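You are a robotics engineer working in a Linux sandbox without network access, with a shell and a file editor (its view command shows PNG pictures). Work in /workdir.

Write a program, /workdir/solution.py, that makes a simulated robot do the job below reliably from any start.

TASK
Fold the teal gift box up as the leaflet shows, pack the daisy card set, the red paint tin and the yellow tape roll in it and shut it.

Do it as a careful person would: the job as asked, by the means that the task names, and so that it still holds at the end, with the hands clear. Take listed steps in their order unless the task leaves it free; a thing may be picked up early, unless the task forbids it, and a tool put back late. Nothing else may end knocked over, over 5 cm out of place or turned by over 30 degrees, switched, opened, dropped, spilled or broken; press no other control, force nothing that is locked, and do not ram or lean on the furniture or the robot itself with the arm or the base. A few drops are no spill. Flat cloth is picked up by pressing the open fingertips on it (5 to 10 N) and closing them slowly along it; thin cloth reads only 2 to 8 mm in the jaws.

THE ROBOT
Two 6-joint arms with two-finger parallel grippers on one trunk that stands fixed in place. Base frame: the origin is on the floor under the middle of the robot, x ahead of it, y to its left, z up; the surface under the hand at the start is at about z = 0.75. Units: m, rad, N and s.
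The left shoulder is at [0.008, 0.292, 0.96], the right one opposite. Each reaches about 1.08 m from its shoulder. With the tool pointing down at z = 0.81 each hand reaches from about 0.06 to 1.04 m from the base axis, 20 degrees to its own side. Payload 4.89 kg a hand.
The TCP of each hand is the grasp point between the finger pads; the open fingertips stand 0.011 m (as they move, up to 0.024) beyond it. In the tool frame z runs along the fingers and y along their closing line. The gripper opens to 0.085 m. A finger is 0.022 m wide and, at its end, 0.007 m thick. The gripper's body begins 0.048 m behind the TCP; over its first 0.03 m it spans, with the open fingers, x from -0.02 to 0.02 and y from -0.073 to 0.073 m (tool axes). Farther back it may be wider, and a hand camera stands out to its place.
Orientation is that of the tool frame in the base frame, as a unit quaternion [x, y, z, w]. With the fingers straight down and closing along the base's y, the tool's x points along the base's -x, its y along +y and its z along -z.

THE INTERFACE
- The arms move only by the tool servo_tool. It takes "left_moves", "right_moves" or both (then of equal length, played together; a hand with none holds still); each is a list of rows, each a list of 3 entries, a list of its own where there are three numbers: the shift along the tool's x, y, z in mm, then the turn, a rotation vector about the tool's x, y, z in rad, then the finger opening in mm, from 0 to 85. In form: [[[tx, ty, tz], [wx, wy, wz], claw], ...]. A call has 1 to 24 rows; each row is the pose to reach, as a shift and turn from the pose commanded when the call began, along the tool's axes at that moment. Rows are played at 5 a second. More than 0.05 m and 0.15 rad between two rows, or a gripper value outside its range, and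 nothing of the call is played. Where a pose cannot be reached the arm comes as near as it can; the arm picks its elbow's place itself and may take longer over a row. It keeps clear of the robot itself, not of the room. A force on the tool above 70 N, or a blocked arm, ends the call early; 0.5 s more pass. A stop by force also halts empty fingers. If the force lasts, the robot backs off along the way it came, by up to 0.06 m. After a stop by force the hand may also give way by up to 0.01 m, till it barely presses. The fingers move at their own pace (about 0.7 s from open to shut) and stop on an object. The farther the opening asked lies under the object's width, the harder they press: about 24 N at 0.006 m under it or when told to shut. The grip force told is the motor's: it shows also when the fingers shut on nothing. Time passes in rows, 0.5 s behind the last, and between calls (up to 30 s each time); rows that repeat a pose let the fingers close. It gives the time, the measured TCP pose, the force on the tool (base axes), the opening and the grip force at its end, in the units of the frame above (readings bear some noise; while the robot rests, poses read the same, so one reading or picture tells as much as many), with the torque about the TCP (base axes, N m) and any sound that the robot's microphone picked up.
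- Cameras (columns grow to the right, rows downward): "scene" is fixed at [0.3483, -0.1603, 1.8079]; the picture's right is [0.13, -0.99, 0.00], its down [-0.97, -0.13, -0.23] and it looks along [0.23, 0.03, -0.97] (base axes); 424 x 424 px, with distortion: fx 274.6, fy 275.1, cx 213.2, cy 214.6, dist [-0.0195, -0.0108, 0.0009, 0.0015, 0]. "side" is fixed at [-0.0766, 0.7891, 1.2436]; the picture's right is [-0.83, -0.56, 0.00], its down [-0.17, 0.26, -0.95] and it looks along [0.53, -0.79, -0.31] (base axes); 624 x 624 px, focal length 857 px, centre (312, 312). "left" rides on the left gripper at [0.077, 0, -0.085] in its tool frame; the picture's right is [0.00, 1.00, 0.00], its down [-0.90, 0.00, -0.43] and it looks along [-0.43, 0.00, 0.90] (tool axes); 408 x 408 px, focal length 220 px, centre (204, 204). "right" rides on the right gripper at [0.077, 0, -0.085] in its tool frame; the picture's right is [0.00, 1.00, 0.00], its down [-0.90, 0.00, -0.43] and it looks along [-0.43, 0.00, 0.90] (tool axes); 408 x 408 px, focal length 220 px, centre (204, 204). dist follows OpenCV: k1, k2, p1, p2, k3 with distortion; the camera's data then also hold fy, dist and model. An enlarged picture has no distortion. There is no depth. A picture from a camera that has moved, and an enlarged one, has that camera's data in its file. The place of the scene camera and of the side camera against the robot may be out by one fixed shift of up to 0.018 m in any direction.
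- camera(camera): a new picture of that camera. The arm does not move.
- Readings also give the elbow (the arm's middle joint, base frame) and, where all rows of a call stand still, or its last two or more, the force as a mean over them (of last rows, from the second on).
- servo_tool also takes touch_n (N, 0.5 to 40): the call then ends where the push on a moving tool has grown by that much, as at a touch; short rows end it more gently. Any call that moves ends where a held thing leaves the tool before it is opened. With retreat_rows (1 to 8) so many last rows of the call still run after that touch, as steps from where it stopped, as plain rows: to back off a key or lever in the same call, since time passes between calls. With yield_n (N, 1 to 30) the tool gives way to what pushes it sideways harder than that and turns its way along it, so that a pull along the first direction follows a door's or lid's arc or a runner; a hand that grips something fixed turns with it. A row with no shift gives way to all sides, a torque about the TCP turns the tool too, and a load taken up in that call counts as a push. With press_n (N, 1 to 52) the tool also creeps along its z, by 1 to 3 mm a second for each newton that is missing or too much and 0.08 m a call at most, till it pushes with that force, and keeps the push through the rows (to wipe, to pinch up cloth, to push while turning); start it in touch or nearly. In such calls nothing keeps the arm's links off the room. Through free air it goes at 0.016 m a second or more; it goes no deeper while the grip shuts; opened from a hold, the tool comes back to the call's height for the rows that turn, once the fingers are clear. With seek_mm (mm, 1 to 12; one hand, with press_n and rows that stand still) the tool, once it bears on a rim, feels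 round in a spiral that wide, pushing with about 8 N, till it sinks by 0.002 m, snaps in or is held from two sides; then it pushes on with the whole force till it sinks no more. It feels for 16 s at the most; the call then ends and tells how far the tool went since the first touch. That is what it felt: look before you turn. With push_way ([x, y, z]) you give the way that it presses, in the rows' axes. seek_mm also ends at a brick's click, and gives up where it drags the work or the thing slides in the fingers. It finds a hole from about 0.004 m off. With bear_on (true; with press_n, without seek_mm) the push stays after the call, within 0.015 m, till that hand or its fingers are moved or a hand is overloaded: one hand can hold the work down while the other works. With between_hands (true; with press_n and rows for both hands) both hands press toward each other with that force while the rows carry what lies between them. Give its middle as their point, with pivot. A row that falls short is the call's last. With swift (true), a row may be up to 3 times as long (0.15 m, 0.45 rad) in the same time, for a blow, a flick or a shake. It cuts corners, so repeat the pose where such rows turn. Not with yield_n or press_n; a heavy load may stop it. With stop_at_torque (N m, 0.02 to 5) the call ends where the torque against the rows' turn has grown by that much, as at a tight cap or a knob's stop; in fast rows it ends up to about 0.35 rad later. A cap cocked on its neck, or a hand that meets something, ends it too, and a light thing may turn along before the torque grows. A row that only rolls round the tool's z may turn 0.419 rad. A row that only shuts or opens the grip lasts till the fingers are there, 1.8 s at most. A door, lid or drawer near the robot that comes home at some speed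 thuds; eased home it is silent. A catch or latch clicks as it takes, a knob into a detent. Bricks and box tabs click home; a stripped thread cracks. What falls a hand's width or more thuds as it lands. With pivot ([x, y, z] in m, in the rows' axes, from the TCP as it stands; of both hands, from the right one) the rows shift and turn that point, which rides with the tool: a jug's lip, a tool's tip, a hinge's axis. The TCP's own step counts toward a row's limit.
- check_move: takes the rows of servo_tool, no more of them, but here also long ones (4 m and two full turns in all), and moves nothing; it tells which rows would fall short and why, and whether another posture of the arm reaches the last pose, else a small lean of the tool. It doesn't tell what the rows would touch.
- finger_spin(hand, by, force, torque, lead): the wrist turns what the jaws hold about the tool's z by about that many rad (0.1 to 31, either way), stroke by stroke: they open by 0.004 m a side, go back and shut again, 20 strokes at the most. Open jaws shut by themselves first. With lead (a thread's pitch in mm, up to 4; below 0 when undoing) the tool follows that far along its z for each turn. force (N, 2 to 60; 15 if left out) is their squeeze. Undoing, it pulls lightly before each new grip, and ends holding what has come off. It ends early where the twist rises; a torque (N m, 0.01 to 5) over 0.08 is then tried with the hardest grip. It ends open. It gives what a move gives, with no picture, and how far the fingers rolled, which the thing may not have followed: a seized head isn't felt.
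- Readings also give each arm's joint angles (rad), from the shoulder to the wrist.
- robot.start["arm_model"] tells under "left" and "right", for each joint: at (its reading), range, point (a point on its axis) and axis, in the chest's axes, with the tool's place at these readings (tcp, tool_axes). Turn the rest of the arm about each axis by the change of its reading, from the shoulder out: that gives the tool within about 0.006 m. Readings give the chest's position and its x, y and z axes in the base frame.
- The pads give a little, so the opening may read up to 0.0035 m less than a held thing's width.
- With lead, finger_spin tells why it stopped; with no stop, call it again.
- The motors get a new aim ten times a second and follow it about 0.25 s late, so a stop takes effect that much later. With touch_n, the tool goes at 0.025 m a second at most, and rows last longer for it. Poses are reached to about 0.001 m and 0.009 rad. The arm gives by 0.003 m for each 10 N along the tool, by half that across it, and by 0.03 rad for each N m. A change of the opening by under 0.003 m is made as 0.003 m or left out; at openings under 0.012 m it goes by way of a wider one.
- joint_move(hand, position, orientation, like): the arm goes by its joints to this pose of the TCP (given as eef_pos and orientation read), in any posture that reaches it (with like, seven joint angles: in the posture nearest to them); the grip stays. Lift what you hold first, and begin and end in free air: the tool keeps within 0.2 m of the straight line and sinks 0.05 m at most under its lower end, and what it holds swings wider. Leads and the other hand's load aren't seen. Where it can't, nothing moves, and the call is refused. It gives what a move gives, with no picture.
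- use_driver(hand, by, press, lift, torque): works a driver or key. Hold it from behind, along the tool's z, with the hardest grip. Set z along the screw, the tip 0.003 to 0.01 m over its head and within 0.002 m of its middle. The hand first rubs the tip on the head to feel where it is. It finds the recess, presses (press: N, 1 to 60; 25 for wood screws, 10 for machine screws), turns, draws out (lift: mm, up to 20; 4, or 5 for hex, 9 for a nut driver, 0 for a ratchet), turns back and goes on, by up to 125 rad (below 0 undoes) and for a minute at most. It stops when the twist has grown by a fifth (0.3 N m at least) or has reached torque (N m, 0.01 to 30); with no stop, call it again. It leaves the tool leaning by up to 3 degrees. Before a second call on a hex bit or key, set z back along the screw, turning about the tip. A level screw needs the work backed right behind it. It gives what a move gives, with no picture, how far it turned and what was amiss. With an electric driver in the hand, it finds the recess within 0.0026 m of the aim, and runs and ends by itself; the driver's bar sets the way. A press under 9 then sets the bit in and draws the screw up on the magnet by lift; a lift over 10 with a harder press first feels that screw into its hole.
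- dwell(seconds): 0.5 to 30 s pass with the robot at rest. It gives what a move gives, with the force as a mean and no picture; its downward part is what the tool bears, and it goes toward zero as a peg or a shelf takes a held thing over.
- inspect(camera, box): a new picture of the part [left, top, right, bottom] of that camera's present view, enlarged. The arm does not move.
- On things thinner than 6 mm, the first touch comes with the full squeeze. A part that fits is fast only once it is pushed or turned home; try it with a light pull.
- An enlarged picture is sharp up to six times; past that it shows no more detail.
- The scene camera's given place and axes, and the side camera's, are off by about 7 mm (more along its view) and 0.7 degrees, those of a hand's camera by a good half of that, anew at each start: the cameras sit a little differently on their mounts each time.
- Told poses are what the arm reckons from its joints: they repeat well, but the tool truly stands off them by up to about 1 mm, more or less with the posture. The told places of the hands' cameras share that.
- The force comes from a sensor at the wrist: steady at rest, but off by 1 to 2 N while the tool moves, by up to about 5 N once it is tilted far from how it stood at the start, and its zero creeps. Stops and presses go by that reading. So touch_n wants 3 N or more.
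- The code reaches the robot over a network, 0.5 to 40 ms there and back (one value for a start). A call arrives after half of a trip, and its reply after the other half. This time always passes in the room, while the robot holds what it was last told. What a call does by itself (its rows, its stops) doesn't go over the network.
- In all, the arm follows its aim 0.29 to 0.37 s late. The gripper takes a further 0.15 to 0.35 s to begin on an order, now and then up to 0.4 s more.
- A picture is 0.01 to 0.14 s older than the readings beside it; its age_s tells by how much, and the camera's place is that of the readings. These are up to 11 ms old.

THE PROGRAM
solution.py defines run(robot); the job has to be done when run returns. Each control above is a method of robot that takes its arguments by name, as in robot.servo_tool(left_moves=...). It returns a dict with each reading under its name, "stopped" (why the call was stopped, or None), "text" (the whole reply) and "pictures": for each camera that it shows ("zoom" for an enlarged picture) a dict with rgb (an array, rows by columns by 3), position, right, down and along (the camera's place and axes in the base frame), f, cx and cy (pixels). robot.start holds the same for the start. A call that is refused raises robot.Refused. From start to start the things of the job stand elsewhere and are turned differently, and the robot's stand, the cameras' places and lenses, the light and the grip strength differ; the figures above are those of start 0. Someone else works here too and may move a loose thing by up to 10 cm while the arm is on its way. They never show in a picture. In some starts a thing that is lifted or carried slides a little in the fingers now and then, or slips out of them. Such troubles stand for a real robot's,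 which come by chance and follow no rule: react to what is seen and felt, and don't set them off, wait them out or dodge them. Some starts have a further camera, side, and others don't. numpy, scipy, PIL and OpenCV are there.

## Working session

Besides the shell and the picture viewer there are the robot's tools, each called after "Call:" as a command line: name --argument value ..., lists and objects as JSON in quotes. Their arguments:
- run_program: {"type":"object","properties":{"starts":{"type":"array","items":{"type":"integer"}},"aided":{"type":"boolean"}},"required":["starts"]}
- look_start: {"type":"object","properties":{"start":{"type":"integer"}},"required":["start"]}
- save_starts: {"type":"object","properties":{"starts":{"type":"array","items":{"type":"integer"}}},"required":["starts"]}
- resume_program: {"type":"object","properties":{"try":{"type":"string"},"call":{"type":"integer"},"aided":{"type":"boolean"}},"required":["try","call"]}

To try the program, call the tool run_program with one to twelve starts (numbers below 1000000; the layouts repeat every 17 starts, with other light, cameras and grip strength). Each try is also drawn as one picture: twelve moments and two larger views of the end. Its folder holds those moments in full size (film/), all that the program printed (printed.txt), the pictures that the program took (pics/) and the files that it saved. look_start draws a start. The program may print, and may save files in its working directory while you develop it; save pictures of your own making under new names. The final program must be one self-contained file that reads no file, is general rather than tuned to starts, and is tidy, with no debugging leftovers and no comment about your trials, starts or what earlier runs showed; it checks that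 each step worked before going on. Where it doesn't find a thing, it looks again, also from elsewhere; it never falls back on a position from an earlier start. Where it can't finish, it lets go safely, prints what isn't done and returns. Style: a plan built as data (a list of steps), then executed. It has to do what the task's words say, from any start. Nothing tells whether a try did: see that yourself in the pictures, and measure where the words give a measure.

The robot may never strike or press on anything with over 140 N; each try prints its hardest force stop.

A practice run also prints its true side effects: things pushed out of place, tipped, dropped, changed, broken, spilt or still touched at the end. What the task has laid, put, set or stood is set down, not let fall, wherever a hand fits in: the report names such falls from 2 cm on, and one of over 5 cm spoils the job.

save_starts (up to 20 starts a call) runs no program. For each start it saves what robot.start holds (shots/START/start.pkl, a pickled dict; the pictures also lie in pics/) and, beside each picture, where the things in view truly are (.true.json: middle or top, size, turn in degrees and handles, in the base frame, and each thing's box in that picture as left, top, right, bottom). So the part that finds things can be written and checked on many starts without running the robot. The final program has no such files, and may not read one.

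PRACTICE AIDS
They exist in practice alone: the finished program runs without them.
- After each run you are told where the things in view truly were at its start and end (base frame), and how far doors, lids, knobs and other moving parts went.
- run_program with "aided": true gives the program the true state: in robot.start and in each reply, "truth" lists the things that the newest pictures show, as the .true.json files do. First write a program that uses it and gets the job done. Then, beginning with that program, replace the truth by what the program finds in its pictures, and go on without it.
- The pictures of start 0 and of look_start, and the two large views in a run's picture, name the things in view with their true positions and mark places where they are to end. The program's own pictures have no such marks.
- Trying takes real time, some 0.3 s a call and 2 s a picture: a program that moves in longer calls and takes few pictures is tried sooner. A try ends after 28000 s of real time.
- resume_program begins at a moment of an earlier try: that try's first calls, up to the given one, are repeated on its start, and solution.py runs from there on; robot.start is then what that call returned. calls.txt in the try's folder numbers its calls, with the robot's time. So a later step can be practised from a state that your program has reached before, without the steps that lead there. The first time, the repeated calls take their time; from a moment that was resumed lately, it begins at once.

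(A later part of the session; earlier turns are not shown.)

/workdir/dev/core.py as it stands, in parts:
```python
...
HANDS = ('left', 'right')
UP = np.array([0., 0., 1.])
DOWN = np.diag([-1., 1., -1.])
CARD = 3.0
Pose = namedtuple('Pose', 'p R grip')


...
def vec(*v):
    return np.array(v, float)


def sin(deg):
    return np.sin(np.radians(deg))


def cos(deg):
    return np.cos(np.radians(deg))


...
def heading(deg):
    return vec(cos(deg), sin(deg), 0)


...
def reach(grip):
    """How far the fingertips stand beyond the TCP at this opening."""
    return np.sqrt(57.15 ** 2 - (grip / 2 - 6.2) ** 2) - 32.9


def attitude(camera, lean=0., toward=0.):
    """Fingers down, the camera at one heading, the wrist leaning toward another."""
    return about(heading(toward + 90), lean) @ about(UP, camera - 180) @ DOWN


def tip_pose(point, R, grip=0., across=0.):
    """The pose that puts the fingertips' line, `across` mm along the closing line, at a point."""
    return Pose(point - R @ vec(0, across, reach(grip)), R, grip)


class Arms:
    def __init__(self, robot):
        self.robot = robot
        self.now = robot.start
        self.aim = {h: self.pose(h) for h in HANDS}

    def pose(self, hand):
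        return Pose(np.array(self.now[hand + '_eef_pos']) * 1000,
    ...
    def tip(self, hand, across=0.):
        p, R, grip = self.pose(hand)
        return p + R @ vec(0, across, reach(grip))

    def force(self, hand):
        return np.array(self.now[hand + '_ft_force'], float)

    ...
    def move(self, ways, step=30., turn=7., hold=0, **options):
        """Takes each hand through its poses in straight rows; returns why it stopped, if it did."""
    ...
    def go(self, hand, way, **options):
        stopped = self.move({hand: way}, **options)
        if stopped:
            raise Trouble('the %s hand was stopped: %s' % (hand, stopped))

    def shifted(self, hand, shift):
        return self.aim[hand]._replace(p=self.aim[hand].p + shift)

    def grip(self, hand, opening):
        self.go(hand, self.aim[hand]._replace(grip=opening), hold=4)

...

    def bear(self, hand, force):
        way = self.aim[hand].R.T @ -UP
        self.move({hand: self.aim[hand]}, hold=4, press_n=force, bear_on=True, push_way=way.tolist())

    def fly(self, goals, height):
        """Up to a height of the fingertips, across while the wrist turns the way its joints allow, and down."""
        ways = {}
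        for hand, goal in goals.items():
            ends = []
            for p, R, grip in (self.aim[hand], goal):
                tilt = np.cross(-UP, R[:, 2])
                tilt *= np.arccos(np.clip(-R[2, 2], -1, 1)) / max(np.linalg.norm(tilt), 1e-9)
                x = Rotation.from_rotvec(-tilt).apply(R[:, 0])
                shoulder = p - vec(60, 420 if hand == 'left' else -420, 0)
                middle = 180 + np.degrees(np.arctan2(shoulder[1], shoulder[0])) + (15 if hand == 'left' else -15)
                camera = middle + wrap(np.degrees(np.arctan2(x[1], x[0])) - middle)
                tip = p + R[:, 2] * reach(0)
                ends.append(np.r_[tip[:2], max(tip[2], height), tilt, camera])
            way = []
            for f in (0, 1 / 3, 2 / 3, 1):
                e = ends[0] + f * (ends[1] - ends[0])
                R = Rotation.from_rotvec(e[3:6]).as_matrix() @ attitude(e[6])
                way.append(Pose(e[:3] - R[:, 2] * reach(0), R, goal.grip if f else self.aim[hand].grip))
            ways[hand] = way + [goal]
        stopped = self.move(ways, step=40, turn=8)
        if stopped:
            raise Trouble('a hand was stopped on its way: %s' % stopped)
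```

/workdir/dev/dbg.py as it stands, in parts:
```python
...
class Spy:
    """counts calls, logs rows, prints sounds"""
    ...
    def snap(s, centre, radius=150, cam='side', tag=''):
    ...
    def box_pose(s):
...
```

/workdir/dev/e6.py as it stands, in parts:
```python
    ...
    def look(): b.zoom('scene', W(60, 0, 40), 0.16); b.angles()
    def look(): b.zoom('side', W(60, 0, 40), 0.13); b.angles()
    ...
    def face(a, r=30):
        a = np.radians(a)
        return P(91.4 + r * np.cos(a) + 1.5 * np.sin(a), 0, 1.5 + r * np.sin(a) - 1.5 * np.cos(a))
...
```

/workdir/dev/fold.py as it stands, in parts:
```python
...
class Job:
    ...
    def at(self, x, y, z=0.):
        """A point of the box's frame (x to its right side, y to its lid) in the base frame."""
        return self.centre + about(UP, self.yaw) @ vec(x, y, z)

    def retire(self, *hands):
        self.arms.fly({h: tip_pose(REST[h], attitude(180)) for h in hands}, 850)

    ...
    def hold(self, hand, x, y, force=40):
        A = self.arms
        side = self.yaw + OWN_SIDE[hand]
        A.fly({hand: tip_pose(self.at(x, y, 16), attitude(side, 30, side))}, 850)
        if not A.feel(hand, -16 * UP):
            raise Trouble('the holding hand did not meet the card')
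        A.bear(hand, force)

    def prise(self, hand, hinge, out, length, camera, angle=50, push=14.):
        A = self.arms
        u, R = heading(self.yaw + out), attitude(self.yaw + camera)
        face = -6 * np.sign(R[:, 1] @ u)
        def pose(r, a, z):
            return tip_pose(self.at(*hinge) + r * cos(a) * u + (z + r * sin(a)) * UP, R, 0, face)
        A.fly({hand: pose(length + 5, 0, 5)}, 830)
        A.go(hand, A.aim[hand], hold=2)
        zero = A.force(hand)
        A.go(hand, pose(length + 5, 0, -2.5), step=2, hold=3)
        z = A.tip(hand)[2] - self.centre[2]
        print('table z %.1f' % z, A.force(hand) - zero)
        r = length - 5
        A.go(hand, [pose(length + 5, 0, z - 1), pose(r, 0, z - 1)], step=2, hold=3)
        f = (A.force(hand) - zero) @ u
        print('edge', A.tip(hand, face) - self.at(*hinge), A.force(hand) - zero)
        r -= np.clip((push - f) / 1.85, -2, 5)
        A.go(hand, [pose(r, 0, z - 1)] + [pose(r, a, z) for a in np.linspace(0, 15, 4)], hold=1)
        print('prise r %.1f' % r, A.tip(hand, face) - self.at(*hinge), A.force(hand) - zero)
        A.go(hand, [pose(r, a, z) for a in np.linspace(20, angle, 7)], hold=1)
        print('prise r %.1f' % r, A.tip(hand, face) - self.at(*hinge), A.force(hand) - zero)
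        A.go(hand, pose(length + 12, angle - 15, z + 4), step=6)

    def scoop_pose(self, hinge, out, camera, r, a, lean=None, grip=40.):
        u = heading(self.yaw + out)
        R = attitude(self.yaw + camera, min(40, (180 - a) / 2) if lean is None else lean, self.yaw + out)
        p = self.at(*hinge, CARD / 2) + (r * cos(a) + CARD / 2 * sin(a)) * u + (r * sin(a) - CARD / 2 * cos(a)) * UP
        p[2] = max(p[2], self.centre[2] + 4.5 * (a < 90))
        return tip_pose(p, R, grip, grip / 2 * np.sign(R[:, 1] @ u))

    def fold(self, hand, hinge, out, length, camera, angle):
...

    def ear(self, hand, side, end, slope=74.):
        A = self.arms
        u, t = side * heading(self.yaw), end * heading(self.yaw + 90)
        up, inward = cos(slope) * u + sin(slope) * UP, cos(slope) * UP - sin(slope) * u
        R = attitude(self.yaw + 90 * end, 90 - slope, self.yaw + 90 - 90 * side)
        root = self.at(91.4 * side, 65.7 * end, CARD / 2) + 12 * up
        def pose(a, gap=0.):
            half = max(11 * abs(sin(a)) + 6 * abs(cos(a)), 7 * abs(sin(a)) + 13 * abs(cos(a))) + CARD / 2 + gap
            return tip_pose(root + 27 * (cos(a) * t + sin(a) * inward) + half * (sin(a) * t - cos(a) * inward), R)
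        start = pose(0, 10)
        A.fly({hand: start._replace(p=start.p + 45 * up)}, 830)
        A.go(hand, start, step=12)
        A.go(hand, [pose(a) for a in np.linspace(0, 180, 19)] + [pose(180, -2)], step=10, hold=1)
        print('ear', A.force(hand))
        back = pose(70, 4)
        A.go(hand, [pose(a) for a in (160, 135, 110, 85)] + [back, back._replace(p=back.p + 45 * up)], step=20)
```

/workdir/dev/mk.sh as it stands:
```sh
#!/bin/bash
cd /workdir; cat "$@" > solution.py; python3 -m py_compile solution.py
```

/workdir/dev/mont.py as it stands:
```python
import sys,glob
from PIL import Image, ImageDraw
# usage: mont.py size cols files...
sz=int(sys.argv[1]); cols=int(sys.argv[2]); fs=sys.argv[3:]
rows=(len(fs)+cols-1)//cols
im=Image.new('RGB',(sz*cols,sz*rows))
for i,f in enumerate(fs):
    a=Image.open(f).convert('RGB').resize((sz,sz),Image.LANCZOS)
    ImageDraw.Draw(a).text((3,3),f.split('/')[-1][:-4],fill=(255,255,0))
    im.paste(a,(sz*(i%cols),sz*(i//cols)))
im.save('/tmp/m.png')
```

```bash
cd /workdir; ls runs/016_start9/pics; tail -3 runs/016_start9/calls.txt; python3 dev/mont.py 500 2 runs/016_start9/pics/*zoom*.png
```

```text
053_scene.json
053_scene.png
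054_scene.json
054_scene.png
074_side.json
074_side.png
075_zoom.json
075_zoom.png
090_zoom.json
090_zoom.png
67 137.7 s servo_tool
68 140.1 s servo_tool
69 140.1 s inspect
```

View /tmp/m.png

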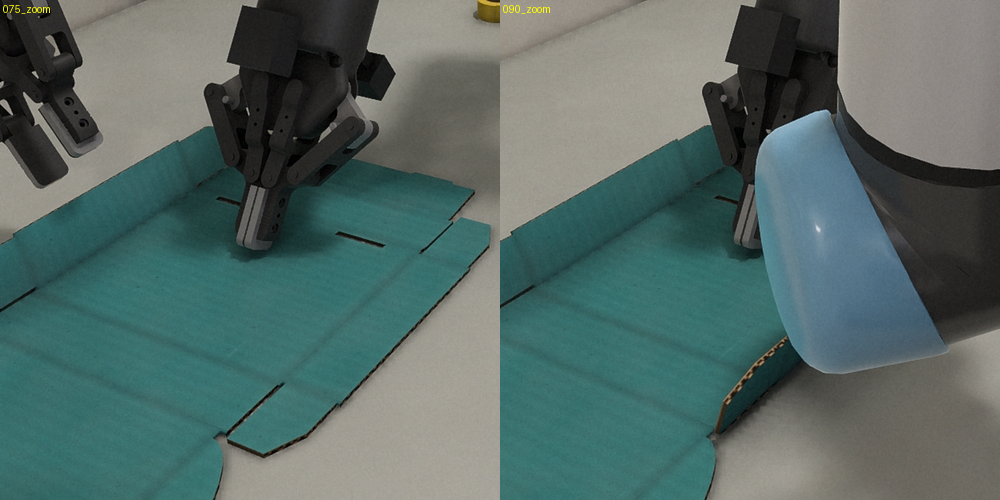

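```bash
cd /workdir; cut -c1-230 runs/016_start9/log.txt | sed -n 3,30p | sed 's/q\[[^]]*\]//g'
cat > dev/e11.py <<'E'

def run(robot):
    spy = Spy(robot); J = Job(spy); A = J.arms
    def loc():
        spy.camera(camera='scene'); J.centre, J.yaw = spy.box_pose(); print(f'[{spy.n}] box', J.centre, round(J.yaw, 1))
    spy.camera(camera='side'); J.centre, J.yaw = spy.box_pose(); print(J.centre, J.yaw)
    J.ear('left', -1, 1, 69); spy.snap(J.at(0, 0, 30), tag='ear')
    J.ear('left', 1, 1, 70); spy.snap(J.at(0, 0, 30), tag='ear')
    J.retire('left', 'right'); loc()
    J.hold('left', 0, 20)
    J.ear('right', -1, -1, 69); J.ear('right', 1, -1, 70); spy.snap(J.at(0, 0, 30), tag='ear')
    J.retire('right'); spy.snap(J.at(0, 0, 30), cam='scene', tag='ear')
E
dev/mk.sh dev/core.py dev/dbg.py dev/fold.py dev/e11.py
```

```text
4 servo_tool t=87.8 [519.1 379.3 974.2] F[-0.3  0.3  0.2] w0.0  | [560.7  18.3 778.2] F[-9.  -3.8 39.1] w0.0 
5 servo_tool t=92.3 [701.4  69.  779.1] F[-0.4  0.3  0.5] w0.0  | [560.8  18.3 778.2] F[-9.1 -3.6 41.4] w0.0 
6 servo_tool t=93.6 [701.3  69.  779.1] F[-0.3  0.2  0.6] w0.0  | [560.9  18.3 778.2] F[-9.1 -3.8 40.7] w0.0 
7 servo_tool t=95.6 [701.2  68.3 774.1] F[-2.5  2.1  7.3] w0.0  | [560.9  18.3 778.2] F[-8.5 -3.6 40.5] w0.0 
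8 servo_tool t=98.0 [695.3  68.5 773.9] F[11.2 -0.7  1.2] w0.0  | [561.   18.3 778.2] F[-9.2 -3.8 41.4] w0.0 
9 servo_tool t=99.9 [693.4  68.6 783.4] F[14.  -2.1 -1.5] w0.0  | [561.   18.3 778.2] F[-9.6 -3.9 41.5] w0.0 
10 servo_tool t=102.1 [682.5  69.1 801.9] F[10.5  0.7  4.1] w0.0  | [560.9  18.4 778.2] F[-9.3 -3.7 41.4] w0.0 
11 servo_tool t=103.5 [699.5  68.8 806.9] F[-0.6  0.3  0. ] w0.0  | [560.9  18.4 778.2] F[-9.2 -3.5 40.7] w0.0 
12 servo_tool t=105.6 [697.5  68.7 785. ] F[0.8 0.3 1.9] w40.3  | [561.   18.4 778.2] F[-9.1 -2.9 41.2] w0.0 
13 servo_tool t=111.0 [624.9  69.8 801. ] F[ 5.2 -0.1  2. ] w41.2  | [561.1  18.4 778.2] F[-8.2 -3.6 40.9] w0.0 
14 servo_tool t=112.2 [621.   69.8 798.3] F[5.  1.7 4.5] w41.2  | [561.1  18.4 778.2] F[-8.3 -2.8 40.7] w0.0 
15 servo_tool t=114.7 [679.5  69.2 827.4] F[0.  0.1 1.1] w40.3  | [561.2  18.4 778.2] F[-8.6 -3.4 40.9] w0.0 
18 servo_tool t=117.8 [419.8  72.8 778.9] F[-0.3  0.3  0.2] w0.0  | [561.3  18.5 778. ] F[-8.8 -2.7 41.4] w0.0 
19 servo_tool t=119.0 [420.   72.7 779.2] F[-0.1  0.4  0.5] w0.0  | [561.3  18.5 778. ] F[-7.8 -2.7 40.8] w0.0 
20 servo_tool t=121.0 [419.3  73.4 773.8] F[-2.5  2.4  8. ] w0.0  | [561.4  18.5 778. ] F[-7.8 -3.  40.2] w0.0 
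21 servo_tool t=123.5 [427.2  72.8 773.9] F[-10.8   2.4   7.3] w0.0  | [561.4  18.6 778. ] F[-6.4 -2.7 39.9] w0.0 
22 servo_tool t=125.3 [429.5  73.4 780.1] F[-8.3  0.6 -2. ] w0.0  | [562.4  18.3 778.3] F[-5.1 -3.3 39.5] w0.0 
23 servo_tool t=127.5 [439.1  73.3 797.8] F[-12.7   3.5   3.8] w0.0  | [563.   18.3 778.1] F[-2.8 -3.1 39. ] w0.0 
24 servo_tool t=129.0 [422.4  72.7 806.6] F[0.3 0.3 0. ] w0.0  | [563.   18.2 778.1] F[-3.3 -3.6 39.3] w0.0 
25 servo_tool t=131.0 [423.5  73.2 784.3] F[ 0.3  0.2 -2.5] w40.0  | [563.   18.3 778.1] F[-3.9 -2.3 39.6] w0.0 
26 servo_tool t=136.4 [497.6  71.5 800.5] F[-3.6  0.6  3.3] w40.3  | [563.1  18.3 778.1] F[-2.9 -3.3 39. ] w0.0 
27 servo_tool t=137.7 [502.4  71.7 797.1] F[-2.3  0.7  4.2] w40.3  | [563.2  18.3 778.1] F[-2.7 -3.3 38.8] w0.0 
28 servo_tool t=140.1 [441.9  72.9 826.7] F[ 0.2  0.1 -3. ] w40.0  | [563.2  18.3 778.1] F[-2.8 -3.1 38.9] w0.0 
```

Call:
resume_program --try "016_start9" --call 68 --aided true

```text
start 9: the program ran to its end; ended at 202 s after 27 calls; force stops 0; side effects: gift box is still touched; picture: runs/017_start9/film.png
truly, at the start (base frame, m): teal gift box middle [0.614, -0.215, 0.751], turned -87.0 degrees; daisy card set middle [0.406, -0.076, 0.759], turned -8.0 degrees; teal gift box inside top [0.616, -0.215, 0.753], turned -87.0 degrees; red paint tin middle [0.681, 0.016, 0.76], turned 17.0 degrees; yellow tape roll middle [0.62, -0.418, 0.759], turned 82.0 degrees; teal gift box right front ear middle [0.531, -0.331, 0.751], turned to 0.0 degrees (shut 90.0, open 0.0); teal gift box right side middle [0.621, -0.326, 0.751], turned to 0.0 degrees (shut 90.0, open 0.0); teal gift box right back ear middle [0.708, -0.32, 0.751], turned to 0.0 degrees (shut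 90.0, open 0.0); teal gift box front wall middle [0.526, -0.221, 0.751], turned to -0.0 degrees (shut 90.0, open 0.0); teal gift box wall top middle [0.504, -0.222, 0.751], turned to -0.0 degrees (shut 90.0, open 0.0); teal gift box inner wall middle [0.482, -0.223, 0.751], turned to 0.0 degrees (shut 90.0, open 0.0); teal gift box left side middle [0.607, -0.105, 0.751], turned to 0.0 degrees (shut 90.0, open 0.0); teal gift box left front ear middle [0.518, -0.111, 0.751], turned to 0.0 degrees (shut 90.0, open 0.0); leaflet middle [0.84, -0.6, 0.883], turned -101.0 degrees; teal gift box left back ear middle [0.695, -0.1, 0.751], turned to 0.0 degrees (shut 90.0, open 0.0); teal gift box back wall middle [0.702, -0.21, 0.751], turned to -0.0 degrees (shut 90.0, open 0.0)
truly, at the end (base frame, m): teal gift box middle [0.566, 0.053, 0.751], turned 1.0 degrees; daisy card set middle [0.398, 0.52, 0.759], turned 0.0 degrees; teal gift box inside top [0.566, 0.054, 0.753], turned 1.0 degrees; red paint tin middle [0.701, 0.52, 0.76], turned 0.0 degrees; yellow tape roll middle [0.62, -0.418, 0.759], turned 82.0 degrees; teal gift box back wall middle [0.566, 0.141, 0.752], turned to 0.1 degrees (shut 90.0, open 0.0); teal gift box right back ear middle [0.647, 0.119, 0.779], turned to 90.1 degrees (shut 90.0, open 0.0); teal gift box left back ear middle [0.466, 0.118, 0.779], turned to 89.5 degrees (shut 90.0, open 0.0); teal gift box right side middle [0.667, 0.054, 0.768], turned to 60.7 degrees (shut 90.0, open 0.0); teal gift box left side middle [0.458, 0.052, 0.759], turned to 24.6 degrees (shut 90.0, open 0.0); teal gift box front wall middle [0.567, -0.036, 0.751], turned to -0.0 degrees (shut 90.0, open 0.0); teal gift box right front ear middle [0.647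, -0.012, 0.779], turned to 90.4 degrees (shut 90.0, open 0.0); teal gift box left front ear middle [0.468, -0.013, 0.781], turned to 92.7 degrees (shut 90.0, open 0.0); teal gift box lid middle [0.565, 0.224, 0.752], turned to -0.1 degrees (shut 90.0, open 0.0); teal gift box wall top middle [0.568, -0.058, 0.752], turned to 0.1 degrees (shut 90.0, open 0.0); teal gift box inner wall middle [0.568, -0.08, 0.752], turned to 0.0 degrees (shut 90.0, open 0.0)
truly, parts that move: teal gift box right front ear turns from 90 (shut) to 0 (open) degrees: 0 at the start, -1 to 172 on the way, 90.4 at the end; teal gift box right side turns from 90 (shut) to 0 (open) degrees: 0 at the start, 0 to 134.7 on the way, 60.7 at the end; teal gift box right back ear turns from 90 (shut) to 0 (open) degrees: 0 at the start, -1 to 172 on the way, 90.1 at the end; teal gift box front wall turns from 90 (shut) to 0 (open) degrees: -0 at the start, -0 to -0 on the way, -0 at the end; teal gift box wall top turns from 90 (shut) to 0 (open) degrees: -0 at the start, -0 to 0.1 on the way, 0.1 at the end; teal gift box inner wall turns from 90 (shut) to 0 (open) degrees: 0 at the start, 0 to 0 on the way, 0 at the end; teal gift box left side turns from 90 (shut) to 0 (open) degrees: 0 at the start, 0 to 133.4 on the way, 24.6 at the end; teal gift box left front ear turns from 90 (shut) to 0 (open) degrees: 0 at the start, 0 to 172 on the way, 92.7 at the end
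[563.8  50.8 750. ] -1.5996423020071637
ear [ 1.1  0.9 -0.5]
[6] ear: LBE=90 LS=54 RFE=-1 RS=71 box[0.564, 0.051, 0.751] -2.0 t0
ear [-0.6  0.4  1.8]
[11] ear: LBE=90 LS=54 RBE=90 RFE=-1 RS=55 box[0.564, 0.051, 0.751] -2.0 t0
[13] box [562.  50. 750.] -1.7
ear [ 6.  -5.5 10.3]
ear [-5.3 -4.6 12.8]
[25] ear: LBE=90 LFE=93 LS=25 RBE=90 RFE=90 RS=61 box[0.566, 0.053, 0.751] 1.0 t0
[27] ear: LBE=90 LFE=93 LS=25 RBE=90 RFE=90 RS=61 box[0.566, 0.053, 0.751] 1.0 t0
```

```bash
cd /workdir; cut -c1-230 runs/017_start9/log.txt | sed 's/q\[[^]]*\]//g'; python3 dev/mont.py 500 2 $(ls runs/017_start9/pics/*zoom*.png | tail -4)
```

```text
2 servo_tool t=141.8 [424.  147.6 818.1] F[-0.1  0.3 -0.7] w0.0  | [563.3  18.5 778.2] F[-3.6 -3.7 39.7] w0.0 
3 servo_tool t=143.2 [439.6 146.6 776.2] F[-0.3  0.3 -0.8] w0.0  | [563.3  18.5 778.2] F[-3.2 -2.8 39.5] w0.0 
4 servo_tool t=148.1 [472.4  91.6 789.9] F[ 1.1  0.9 -0.5] w0.0  | [563.4  18.5 778.2] F[-2.7 -2.5 39.1] w0.0 
5 servo_tool t=150.3 [464.4 145.3 834. ] F[ 0.1  0.1 -1.7] w0.0  | [563.4  18.5 778.2] F[-2.5 -3.1 38.9] w0.0 
7 servo_tool t=153.1 [709.  138.8 819.1] F[0.2 0.3 1.3] w0.0  | [563.3  18.5 778.2] F[-2.2 -1.8 39.4] w0.0 
8 servo_tool t=154.6 [693.4 138.9 776.9] F[0.1 0.  1. ] w0.0  | [563.3  18.5 778.2] F[-1.4 -2.2 39.1] w0.0 
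9 servo_tool t=159.4 [656.9  86.1 790. ] F[-0.6  0.4  1.8] w0.0  | [563.3  18.5 778.2] F[-1.4 -2.1 38.7] w0.0 
10 servo_tool t=161.7 [667.4 139.3 834. ] F[-0.3  0.3  0.3] w0.0  | [563.3  18.5 778.2] F[-1.6 -2.2 39.2] w0.0 
12 servo_tool t=165.5 [521.6 379.9 972.3] F[0.  0.  0.1] w0.0  | [ 479.  -227.9  959.9] F[-0.3  0.   0. ] w0.0 
14 servo_tool t=170.8 [563.5  81.5 787.3] F[ 0.3 -0.3  0.7] w0.0  | [ 479.2 -227.7  959.9] F[0.2 0.4 0.3] w0.0 
15 servo_tool t=172.7 [563.3  81.6 778.9] F[ 0.5 -0.5  1.5] w0.0  | [ 479.2 -227.7  959.9] F[0.3 0.5 0.2] w0.0 
16 servo_tool t=174.3 [563.4  81.6 778.4] F[-8.5  2.5 40.8] w0.0  | [ 478.5 -227.6  960.3] F[0.2 0.4 0.4] w0.0 
17 servo_tool t=177.9 [563.8  81.5 778.4] F[-7.7  2.  40.3] w0.0  | [412.3 -37.9 803. ] F[0.6 0.3 0.1] w0.0 
18 servo_tool t=179.3 [563.8  81.4 778.4] F[-5.8  1.8 38.8] w0.0  | [423.8 -38.5 773.3] F[-17.7  -4.7  34.1] w0.0 
19 servo_tool t=184.2 [564.3  81.6 778.4] F[-6.2  2.1 39.7] w0.0  | [466.3  13.9 777.5] F[ 6.  -5.5 10.3] w0.0 
20 servo_tool t=187.3 [564.4  81.6 778.4] F[-6.3  2.  39.8] w0.0  | [454.8 -38.8 818.2] F[ 0.2  0.6 -0.5] w0.0 
21 servo_tool t=190.3 [564.6  81.6 778.4] F[-5.6  1.3 39.7] w0.0  | [698.9 -46.  801. ] F[-0.2 -0.6  1.8] w0.0 
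22 servo_tool t=191.7 [564.6  81.5 778.4] F[-4.3  1.3 38.6] w0.0  | [688.  -46.2 773.4] F[ 2.2 -4.1 31.6] w0.0 
23 servo_tool t=196.6 [565.8  84.6 778.2] F[-1.6  7.9 38.4] w0.0  | [649.4   8.2 775.8] F[-5.3 -4.6 12.8] w0.0 
24 servo_tool t=198.8 [565.9  84.4 778.2] F[-1.7  7.  39.1] w0.0  | [658.2 -43.8 815.9] F[-0.2 -0.4  0. ] w0.0 
26 servo_tool t=202.3 [566.   84.1 778.2] F[-0.9  7.  38.7] w0.0  | [ 479.8 -228.2  959.8] F[ 0.5 -0.3  0.5] w0.0 
```

View /tmp/m.png

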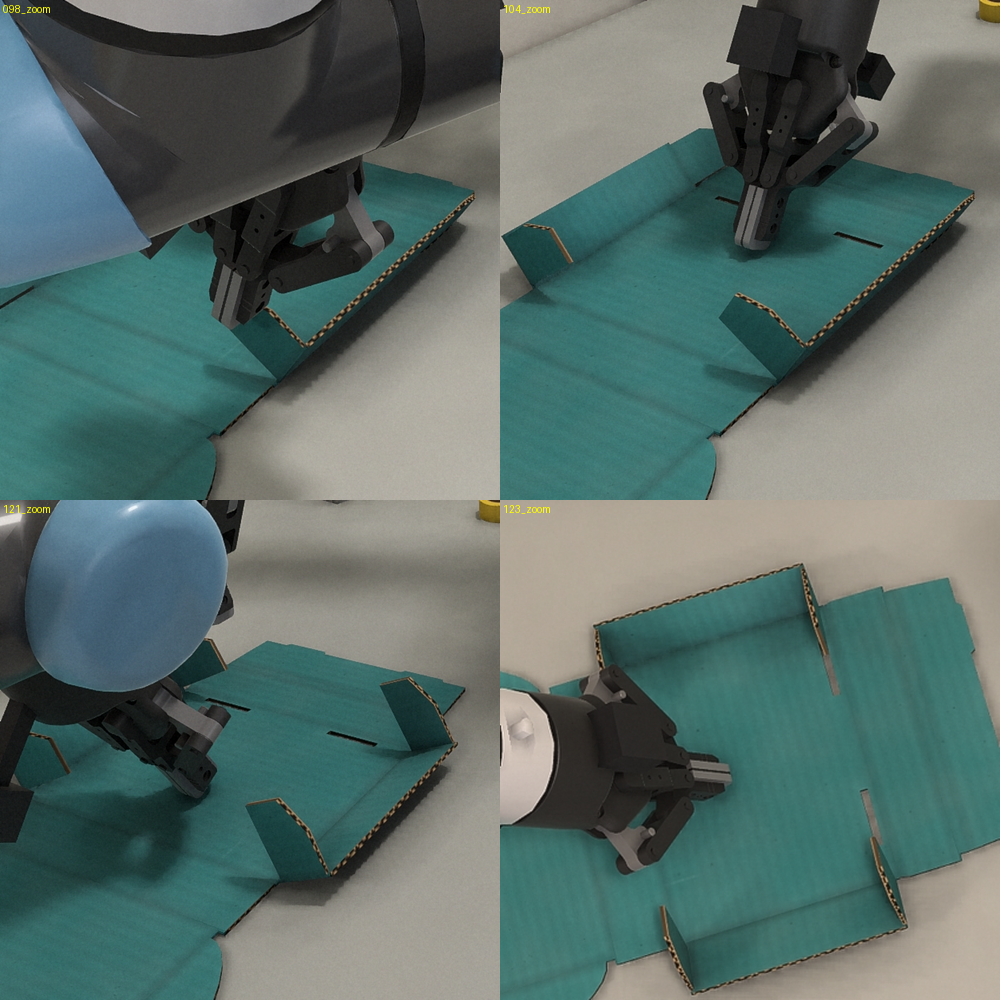

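```bash
cd /workdir; python3 - <<'E'
s=open('dev/core.py').read()
s=s.replace("""        self.aim = {h: self.pose(h) for h in HANDS}
""","""        self.aim = {h: self.pose(h) for h in HANDS}
        self.bearing = set()
""")
a=s.index("    def bear("); b=s.index("    def fly(")
s=s[:a]+'''    def bear(self, hand, force):
        """Leaves the hand pressing straight down, with no drag to any side."""
        self.bearing.add(hand)
        zero, shift = self.force(hand), vec(0, 0, 0)
        for _ in range(2):
            way = self.aim[hand].R.T @ -UP
            self.move({hand: self.shifted(hand, shift)}, hold=4, press_n=force, bear_on=True, push_way=way.tolist())
            shift = (self.force(hand) - zero) * vec(1, 1, 0) / STIFFNESS

    def settle(self, hand):
        """In free air the commanded pose is the measured one."""
        self.go(hand, self.aim[hand], hold=1)
        self.aim[hand] = self.pose(hand)._replace(grip=self.aim[hand].grip)

    def ease(self, hand):
        if hand in self.bearing:
            self.bearing.remove(hand)
            self.go(hand, self.shifted(hand, 40 * UP), step=10)
            self.settle(hand)

'''+s[b:]
s=s.replace("""        for hand, goal in goals.items():
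            ends = []""","""        for hand, goal in goals.items():
            self.ease(hand)
            ends = []""")
s=s.replace("CARD = 3.0\n","CARD = 3.0\nSTIFFNESS = 1.85\n")
open('dev/core.py','w').write(s)
s=open('dev/fold.py').read()
s=s.replace("def ear(self, hand, side, end, slope=74.):","def ear(self, hand, side, end, slope=70., angle=160):")
s=s.replace("A.go(hand, [pose(a) for a in np.linspace(0, 180, 19)] + [pose(180, -2)], step=10, hold=1)","A.go(hand, [pose(a) for a in np.linspace(0, angle, 15)], step=10, hold=1)")
s=s.replace("for a in (160, 135, 110, 85)]","for a in (135, 110, 85)]")
s=s.replace("+ 12 * up","+ 15 * up")
s+='''
    def roll_pose(self, x, wall, curl, lean, grip, s=26.):
        """The inner finger's tip on the inner wall's outer face."""
        d = lambda a: cos(a) * heading(self.yaw - 90) + sin(a) * UP
        total = wall + curl
        p = self.at(x, -69.1, CARD / 2) + 38 * d(wall) + 6.9 * d(wall + min(90, .6 * curl)) + s * d(total) + CARD / 2 * d(total - 90)
        R = attitude(self.yaw + 180, lean, self.yaw - 90)
        return tip_pose(p, R, grip, grip / 2 + 6 * (total < 180 - lean))

    def roll(self, hand, look=lambda tag: None):
        A = self.arms
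        self.prise(hand, (0, -69.1), -90, 79.4, 180, angle=40, push=9)
        pose = lambda *a, **k: self.roll_pose(0, *a, **k)
        look('prised')
        A.go(hand, [pose(20, 0, 40, 0, s=55), pose(7, 0, 40, 0, s=50)], step=12)
        A.go(hand, [pose(a, 0, 40 - a / 9, np.clip(a - 45, 0, 40)) for a in np.linspace(9, 90, 16)], step=8, hold=1)
        look('wall up %s' % A.force(hand))
        A.go(hand, [pose(92, c, 30, 40) for c in np.linspace(0, 90, 10)], step=5, hold=1)
        look('level %s' % A.force(hand))
        way = []
        for c in np.linspace(100, 180, 9):
            lean = (180 - c) / 3
            inner = (pose(90, c, lean, 0).p + pose(90, c, lean, 0).R[:, 2] * reach(0) - self.at(0, -69.1)) @ heading(self.yaw + 90)
            way.append(pose(90, c, lean, (inner + CARD / 2) / cos(lean)))
        A.go(hand, way[:5], step=3, hold=2)
        look('down %s %.1f' % (A.force(hand), A.pose(hand).grip))
        A.go(hand, way[5:], step=3, hold=3)
        look('pinched %s %.1f' % (A.force(hand), A.pose(hand).grip))
'''
open('dev/fold.py','w').write(s)
E
cat > dev/e12.py <<'E'

def run(robot):
    spy = Spy(robot); J = Job(spy); A = J.arms; A.bearing.add('right')
    def loc():
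        spy.camera(camera='scene'); J.centre, J.yaw = spy.box_pose(); print(f'[{spy.n}] box', J.centre, round(J.yaw, 1))
    spy.camera(camera='side'); J.centre, J.yaw = spy.box_pose(); print(J.centre, J.yaw)
    J.ear('left', -1, 1, 69)
    J.ear('left', 1, 1, 70); spy.snap(J.at(0, 0, 30), tag='ear')
    J.retire('left', 'right'); loc()
    J.hold('left', 0, 35); print(A.force('left'))
    J.ear('right', -1, -1, 69); J.ear('right', 1, -1, 70)
    J.retire('right'); loc(); spy.snap(J.at(0, 0, 30), cam='scene', tag='ear')
    J.roll('right', lambda tag: spy.snap(J.at(0, -60, 30), 120, tag=tag))
    A.grip('right', 30); spy.snap(J.at(0, -60, 30), 120, tag='open')
E
dev/mk.sh dev/core.py dev/dbg.py dev/fold.py dev/e12.py
```

```text
(no output)
```

Call:
resume_program --try "016_start9" --call 68 --aided true

```text
start 9: the program ran to its end; ended at 233 s after 48 calls; force stops 0; side effects: gift box is still touched; picture: runs/018_start9/film.png
truly, at the start (base frame, m): teal gift box middle [0.614, -0.215, 0.751], turned -87.0 degrees; daisy card set middle [0.406, -0.076, 0.759], turned -8.0 degrees; teal gift box inside top [0.616, -0.215, 0.753], turned -87.0 degrees; red paint tin middle [0.681, 0.016, 0.76], turned 17.0 degrees; yellow tape roll middle [0.62, -0.418, 0.759], turned 82.0 degrees; teal gift box right front ear middle [0.531, -0.331, 0.751], turned to 0.0 degrees (shut 90.0, open 0.0); teal gift box right side middle [0.621, -0.326, 0.751], turned to 0.0 degrees (shut 90.0, open 0.0); teal gift box right back ear middle [0.708, -0.32, 0.751], turned to 0.0 degrees (shut 90.0, open 0.0); teal gift box front wall middle [0.526, -0.221, 0.751], turned to -0.0 degrees (shut 90.0, open 0.0); teal gift box wall top middle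 [0.504, -0.222, 0.751], turned to -0.0 degrees (shut 90.0, open 0.0); teal gift box inner wall middle [0.482, -0.223, 0.751], turned to 0.0 degrees (shut 90.0, open 0.0); teal gift box left side middle [0.607, -0.105, 0.751], turned to 0.0 degrees (shut 90.0, open 0.0); teal gift box left front ear middle [0.518, -0.111, 0.751], turned to 0.0 degrees (shut 90.0, open 0.0); leaflet middle [0.84, -0.6, 0.883], turned -101.0 degrees; teal gift box left back ear middle [0.695, -0.1, 0.751], turned to 0.0 degrees (shut 90.0, open 0.0); teal gift box back wall middle [0.702, -0.21, 0.751], turned to -0.0 degrees (shut 90.0, open 0.0)
truly, at the end (base frame, m): teal gift box middle [0.562, 0.051, 0.751], turned -2.0 degrees; teal gift box inside top [0.562, 0.053, 0.753], turned -2.0 degrees; yellow tape roll middle [0.62, -0.418, 0.759], turned 82.0 degrees; teal gift box front wall middle [0.559, -0.037, 0.752], turned to 0.7 degrees (shut 90.0, open 0.0); teal gift box back wall middle [0.564, 0.139, 0.752], turned to 0.0 degrees (shut 90.0, open 0.0); teal gift box wall top middle [0.558, -0.06, 0.752], turned to -0.2 degrees (shut 90.0, open 0.0); teal gift box inner wall middle [0.558, -0.081, 0.752], turned to 0.0 degrees (shut 90.0, open 0.0); teal gift box right front ear middle [0.639, -0.021, 0.779], turned to 78.8 degrees (shut 90.0, open 0.0); teal gift box left front ear middle [0.479, -0.017, 0.779], turned to 78.3 degrees (shut 90.0, open 0.0); teal gift box right back ear middle [0.645, 0.118, 0.778], turned to 79.7 degrees (shut 90.0, open 0.0); teal gift box left back ear middle [0.482, 0.124, 0.778], turned to 77.8 degrees (shut 90.0, open 0.0); teal gift box right side middle [0.662, 0.048, 0.768], turned to 62.3 degrees (shut 90.0, open 0.0); teal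 gift box left side middle [0.461, 0.054, 0.768], turned to 60.9 degrees (shut 90.0, open 0.0); teal gift box lid middle [0.567, 0.222, 0.752], turned to -0.0 degrees (shut 90.0, open 0.0); teal gift box right lid wing middle [0.668, 0.222, 0.752], turned to 0.0 degrees (shut 90.0, open 0.0); teal gift box left lid wing middle [0.466, 0.228, 0.752], turned to 0.0 degrees (shut 90.0, open 0.0)
truly, parts that move: teal gift box right front ear turns from 90 (shut) to 0 (open) degrees: 0 at the start, -1 to 153.4 on the way, 78.8 at the end; teal gift box right side turns from 90 (shut) to 0 (open) degrees: 0 at the start, 0 to 70.7 on the way, 62.3 at the end; teal gift box right back ear turns from 90 (shut) to 0 (open) degrees: 0 at the start, -1 to 155.5 on the way, 79.7 at the end; teal gift box front wall turns from 90 (shut) to 0 (open) degrees: -0 at the start, -0 to 8 on the way, 0.7 at the end; teal gift box wall top turns from 90 (shut) to 0 (open) degrees: -0 at the start, -0.2 to 6.6 on the way, -0.2 at the end; teal gift box inner wall turns from 90 (shut) to 0 (open) degrees: 0 at the start, 0 to 5.7 on the way, 0 at the end; teal gift box left side turns from 90 (shut) to 0 (open) degrees: 0 at the start, 0 to 68.4 on the way, 60.9 at the end; teal gift box left front ear turns from 90 (shut) to 0 (open) degrees: 0 at the start, 0 to 153 on the way, 78.3 at the end
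[563.8  50.8 750. ] -1.5996423020071637
ear [ 0.6  1.1 -1. ]
ear [-0.4  1.1  1.2]
[10] ear: LBE=78 LS=61 RBE=80 RFE=-1 RS=63 box[0.564, 0.051, 0.751] -2.0 t0
[14] box [561.8  50.1 750. ] -1.7
[ 1.8 -2.5 39.1]
ear [ 1.2 -0.2 -0.4]
ear [-1.3 -1.3  0.3]
[28] box [561.8  50.2 750. ] -1.6
[29] ear: LBE=78 LFE=78 LS=61 RBE=80 RFE=79 RS=62 box[0.562, 0.05, 0.751] -2.0 t0
table z -0.3 [-2.5  0.6  6.7]
edge [ -1.1 -79.1  -0.3] [ -0.9 -13.6   3.4]
prise r 76.4 [ -1.3 -76.5  19.1] [ 1.2 -7.8 -0.2]
prise r 76.4 [ -1.1 -58.6  48.7] [-0.2 -0.1 -0.2]
[37] prised: FW=1 LBE=78 LFE=78 LS=61 RBE=80 RFE=79 RS=62 box[0.562, 0.051, 0.751] -2.0 t0
[40] wall up [-0.1 -0.8 -0.4]: FW=1 LBE=78 LFE=78 LS=61 RBE=80 RFE=79 RS=62 box[0.562, 0.051, 0.751] -2.0 t0
[42] level [-0.2 -1.5  0. ]: FW=1 LBE=78 LFE=78 LS=61 RBE=80 RFE=79 RS=62 box[0.562, 0.051, 0.751] -2.0 t0
[44] down [-0.5  0.3  0.4] 27.3: FW=1 LBE=78 LFE=78 LS=61 RBE=80 RFE=79 RS=62 box[0.562, 0.051, 0.751] -2.0 t0
[46] pinched [0.1 0.1 1.3] 9.9: FW=1 LBE=78 LFE=78 LS=61 RBE=80 RFE=79 RS=62 box[0.562, 0.051, 0.751] -2.0 t0
[48] open: FW=1 LBE=78 LFE=78 LS=61 RBE=80 RFE=79 RS=62 box[0.562, 0.051, 0.751] -2.0 t0
```

```bash
cd /workdir; sed -n 94,99p runs/018_start9/calls.txt
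cat > dev/e13.py <<'E'

def run(robot):
    spy = Spy(robot); J = Job(spy); A = J.arms; A.bearing.add('left')
    spy.camera(camera='scene'); J.centre, J.yaw = spy.box_pose(); print(J.centre, J.yaw)
    hand = 'right'; hinge = (0, -69.1); length = 79.4
    u, R = heading(J.yaw - 90), attitude(J.yaw + 180)
    face = -6 * np.sign(R[:, 1] @ u)
    pose = lambda r, a, z: tip_pose(J.at(*hinge) + r * cos(a) * u + (z + r * sin(a)) * UP, R, 0, face)
    look = lambda tag: spy.snap(J.at(0, -120, 10), 60, tag='%s %s %s' % (tag, A.tip(hand, face) - J.at(*hinge), A.force(hand) - zero))
    A.fly({hand: pose(length + 5, 0, 5)}, 830)
    zero = A.force(hand)
    z = -.3
    def bite(r):
        A.go(hand, pose(length + 5, 0, -2), step=4, hold=1)
        A.go(hand, [pose(length + 5, 0, z - 1), pose(r, 0, z - 1)], step=2, hold=2)
    r = length - 4
    bite(r); look('bitten')
    A.go(hand, pose(r, 8, z), step=12, hold=1); look('up')
    for i in range(4):
        A.now = spy.dwell(seconds=1.5); look('dwell')
    A.go(hand, [pose(length + 8, 8, z), pose(length + 5, 0, 5)]); look('off')
    bite(r); look('bitten')
    A.go(hand, [pose(r, a, z) for a in (6, 14, 23, 32, 40)], step=30, hold=1); look('fast')
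    A.go(hand, [pose(length + 12, 30, z)]); look('off')
E
dev/mk.sh dev/core.py dev/dbg.py dev/fold.py dev/e13.py
```

```text
94 197.6 s servo_tool
95 201.0 s servo_tool
96 201.0 s camera
97 201.0 s inspect
98 203.4 s servo_tool
99 204.7 s servo_tool
```

Call:
resume_program --try "018_start9" --call 97 --aided true

```text
start 9: the program ran to its end; ended at 223 s after 25 calls; force stops 0; side effects: gift box is still touched; picture: runs/019_start9/film.png
truly, at the start (base frame, m): teal gift box middle [0.614, -0.215, 0.751], turned -87.0 degrees; daisy card set middle [0.406, -0.076, 0.759], turned -8.0 degrees; teal gift box inside top [0.616, -0.215, 0.753], turned -87.0 degrees; red paint tin middle [0.681, 0.016, 0.76], turned 17.0 degrees; yellow tape roll middle [0.62, -0.418, 0.759], turned 82.0 degrees; teal gift box right front ear middle [0.531, -0.331, 0.751], turned to 0.0 degrees (shut 90.0, open 0.0); teal gift box right side middle [0.621, -0.326, 0.751], turned to 0.0 degrees (shut 90.0, open 0.0); teal gift box right back ear middle [0.708, -0.32, 0.751], turned to 0.0 degrees (shut 90.0, open 0.0); teal gift box front wall middle [0.526, -0.221, 0.751], turned to -0.0 degrees (shut 90.0, open 0.0); teal gift box wall top middle [0.504, -0.222, 0.751], turned to -0.0 degrees (shut 90.0, open 0.0); teal gift box inner wall middle [0.482, -0.223, 0.751], turned to 0.0 degrees (shut 90.0, open 0.0); teal gift box left side middle [0.607, -0.105, 0.751], turned to 0.0 degrees (shut 90.0, open 0.0); teal gift box left front ear middle [0.518, -0.111, 0.751], turned to 0.0 degrees (shut 90.0, open 0.0); leaflet middle [0.84, -0.6, 0.883], turned -101.0 degrees; teal gift box left back ear middle [0.695, -0.1, 0.751], turned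 to 0.0 degrees (shut 90.0, open 0.0); teal gift box back wall middle [0.702, -0.21, 0.751], turned to -0.0 degrees (shut 90.0, open 0.0)
truly, at the end (base frame, m): teal gift box middle [0.562, 0.052, 0.751], turned -2.0 degrees; teal gift box inside top [0.562, 0.053, 0.753], turned -2.0 degrees; yellow tape roll middle [0.62, -0.418, 0.759], turned 82.0 degrees; teal gift box back wall middle [0.564, 0.14, 0.751], turned to 0.0 degrees (shut 90.0, open 0.0); teal gift box inner wall middle [0.558, -0.08, 0.762], turned to 0.3 degrees (shut 90.0, open 0.0); teal gift box wall top middle [0.559, -0.058, 0.758], turned to 0.0 degrees (shut 90.0, open 0.0); teal gift box right back ear middle [0.645, 0.119, 0.778], turned to 79.7 degrees (shut 90.0, open 0.0); teal gift box left back ear middle [0.482, 0.124, 0.778], turned to 77.9 degrees (shut 90.0, open 0.0); teal gift box front wall middle [0.559, -0.036, 0.755], turned to 9.0 degrees (shut 90.0, open 0.0); teal gift box right side middle [0.662, 0.049, 0.768], turned to 62.3 degrees (shut 90.0, open 0.0); teal gift box left side middle [0.461, 0.054, 0.768], turned to 60.9 degrees (shut 90.0, open 0.0); teal gift box right front ear middle [0.64, -0.021, 0.779], turned to 78.8 degrees (shut 90.0, open 0.0); teal gift box left front ear middle [0.479, -0.017, 0.779], turned to 78.4 degrees (shut 90.0, open 0.0); teal gift box lid middle [0.567, 0.223, 0.752], turned to -0.0 degrees (shut 90.0, open 0.0); teal gift box right lid wing middle [0.668, 0.223, 0.752], turned to 0.0 degrees (shut 90.0, open 0.0); teal gift box left lid wing middle [0.466, 0.228, 0.752], turned to 0.0 degrees (shut 90.0, open 0.0)
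truly, parts that move: teal gift box right front ear turns from 90 (shut) to 0 (open) degrees: 0 at the start, -1 to 153.4 on the way, 78.8 at the end; teal gift box right side turns from 90 (shut) to 0 (open) degrees: 0 at the start, 0 to 70.7 on the way, 62.3 at the end; teal gift box right back ear turns from 90 (shut) to 0 (open) degrees: 0 at the start, -1 to 155.5 on the way, 79.7 at the end; teal gift box front wall turns from 90 (shut) to 0 (open) degrees: -0 at the start, -0 to 31 on the way, 9 at the end; teal gift box wall top turns from 90 (shut) to 0 (open) degrees: -0 at the start, -0 to 10.5 on the way, 0 at the end; teal gift box inner wall turns from 90 (shut) to 0 (open) degrees: 0 at the start, 0 to 8.9 on the way, 0.3 at the end; teal gift box left side turns from 90 (shut) to 0 (open) degrees: 0 at the start, 0 to 68.4 on the way, 60.9 at the end; teal gift box left front ear turns from 90 (shut) to 0 (open) degrees: 0 at the start, 0 to 153 on the way, 78.4 at the end
[561.8  50.2 750. ] -1.5996423020071637
[6] bitten [ -1.8 -79.7   0. ] [ -1.3 -10.9   5.6]: LBE=78 LFE=78 LS=61 RBE=80 RFE=79 RS=62 box[0.562, 0.05, 0.751] -2.0 t0
[8] up [ -1.5 -78.5   9.8] [-0.2 -8.5 -0.6]: FW=4 IW=3 LBE=78 LFE=78 LS=61 RBE=80 RFE=79 RS=62 WT=4 box[0.562, 0.051, 0.751] -2.0 t0
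[10] dwell [ -1.5 -78.2   9.8] [-0.2 -8.  -0.7]: FW=4 IW=3 LBE=78 LFE=78 LS=61 RBE=80 RFE=79 RS=62 WT=4 box[0.562, 0.051, 0.751] -2.0 t0
[12] dwell [ -1.5 -78.    9.8] [-0.1 -7.4 -0.9]: FW=4 IW=3 LBE=78 LFE=78 LS=61 RBE=80 RFE=79 RS=62 WT=4 box[0.562, 0.051, 0.751] -2.0 t0
[14] dwell [ -1.5 -77.9   9.8] [-0.4 -7.4 -1.1]: FW=4 IW=3 LBE=78 LFE=78 LS=61 RBE=80 RFE=79 RS=62 WT=4 box[0.562, 0.051, 0.751] -2.0 t0
[16] dwell [ -1.4 -77.9  10.1] [-0.3 -7.1 -0.7]: FW=4 IW=3 LBE=78 LFE=78 LS=61 RBE=80 RFE=79 RS=62 WT=4 box[0.562, 0.052, 0.751] -2.0 t0
[18] off [ -2.1 -85.1   5.2] [-0.6  0.  -0.4]: IW=1 LBE=78 LFE=78 LS=61 RBE=80 RFE=79 RS=62 WT=1 box[0.562, 0.052, 0.751] -2.0 t0
[21] bitten [ -1.7 -79.2  -0.1] [-0.7 -9.5  5.2]: IW=1 LBE=78 LFE=78 LS=61 RBE=80 RFE=79 RS=62 WT=1 box[0.562, 0.052, 0.751] -2.0 t0
[23] fast [ -1.4 -59.5  48.2] [-0.1 -5.9  1.2]: FW=31 IW=9 LBE=78 LFE=78 LS=61 RBE=80 RFE=79 RS=62 WT=10 box[0.562, 0.052, 0.751] -2.0 t0
[25] off [ -2.5 -79.3  45.3] [-0.6  0.8 -0.6]: FW=9 LBE=78 LFE=78 LS=61 RBE=80 RFE=79 RS=62 box[0.562, 0.052, 0.751] -2.0 t0
```

```bash
cd /workdir
python3 - <<'E'
s=open('dev/fold.py').read()
a=s.index("    def prise("); b=s.index("    def scoop_pose")
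s=s[:a]+'''    def prise(self, hand, hinge, out, length, camera, angle=50, push=14.):
        A = self.arms
        u, R = heading(self.yaw + out), attitude(self.yaw + camera)
        face = -6 * np.sign(R[:, 1] @ u)
        def pose(r, a, z):
            return tip_pose(self.at(*hinge) + r * cos(a) * u + (z + r * sin(a)) * UP, R, 0, face)
        A.fly({hand: pose(length + 6, 0, 5)}, 830)
        zero = A.force(hand)
        r = length - 4
        A.go(hand, [pose(length + 6, 0, -1.5), pose(r, 0, -1.5)], step=2.5, hold=2)
        f = (A.force(hand) - zero) @ u
        print('edge', A.tip(hand, face) - self.at(*hinge), A.force(hand) - zero)
        r -= np.clip((push - f) / 2.5, -2, 5)
        A.go(hand, [pose(r, 0, -1.5)] + [pose(r, a, 0) for a in np.linspace(8, angle, 6)], hold=1)
        print('prise r %.1f' % r, A.tip(hand, face) - self.at(*hinge), A.force(hand) - zero)
        A.go(hand, pose(length + 12, angle - 15, 4), step=10)

'''+s[b:]
a=s.index("    def roll_pose(")
s=s[:a]+'''    def curl_point(self, x, wall, curl, s):
        """A point on the inner wall's outer face, with the front wall at one angle and the two creases above it at another."""
        d = lambda a: cos(a) * heading(self.yaw - 90) + sin(a) * UP
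        return self.at(x, -69.1, CARD / 2) + 38 * d(wall) + 6.9 * d(wall + min(90, .6 * curl)) + s * d(wall + curl) + CARD / 2 * d(wall + curl - 90)

    def raise_front(self, hand, look):
        A = self.arms
        self.prise(hand, (0, -69.1), -90, 79.4, 180, angle=48, push=12)
        pose = lambda r, a: self.scoop_pose((0, -69.1), -90, 180, r, a, lean=40)
        R = attitude(self.yaw + 180, 40, self.yaw - 90)
        A.go(hand, [pose(95, 20), pose(88, 0), pose(69, 0)], step=15)
        A.go(hand, [pose(69, a) for a in np.linspace(10, 88, 12)], step=10, hold=1)
        look('wall up %s' % A.force(hand))
        for c in (15, 30, 45, 60, 75, 90, 105):
            A.go(hand, [tip_pose(self.curl_point(0, 90, k, 24), R, 40, -20) for k in (c - 7, c)], hold=1)
            look('curl %d %s' % (c, A.force(hand)))
'''
open('dev/fold.py','w').write(s)
E
cat > dev/e14.py <<'E'

def run(robot):
    spy = Spy(robot); J = Job(spy); A = J.arms; A.bearing.add('left')
    spy.camera(camera='scene'); J.centre, J.yaw = spy.box_pose(); print(J.centre, J.yaw)
    J.raise_front('right', lambda tag: spy.snap(J.at(-30, -60, 30), 110, tag=tag))
    spy.camera(camera='right'); spy.camera(camera='left')
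E
dev/mk.sh dev/core.py dev/dbg.py dev/fold.py dev/e14.py
```

```text
(no output)
```

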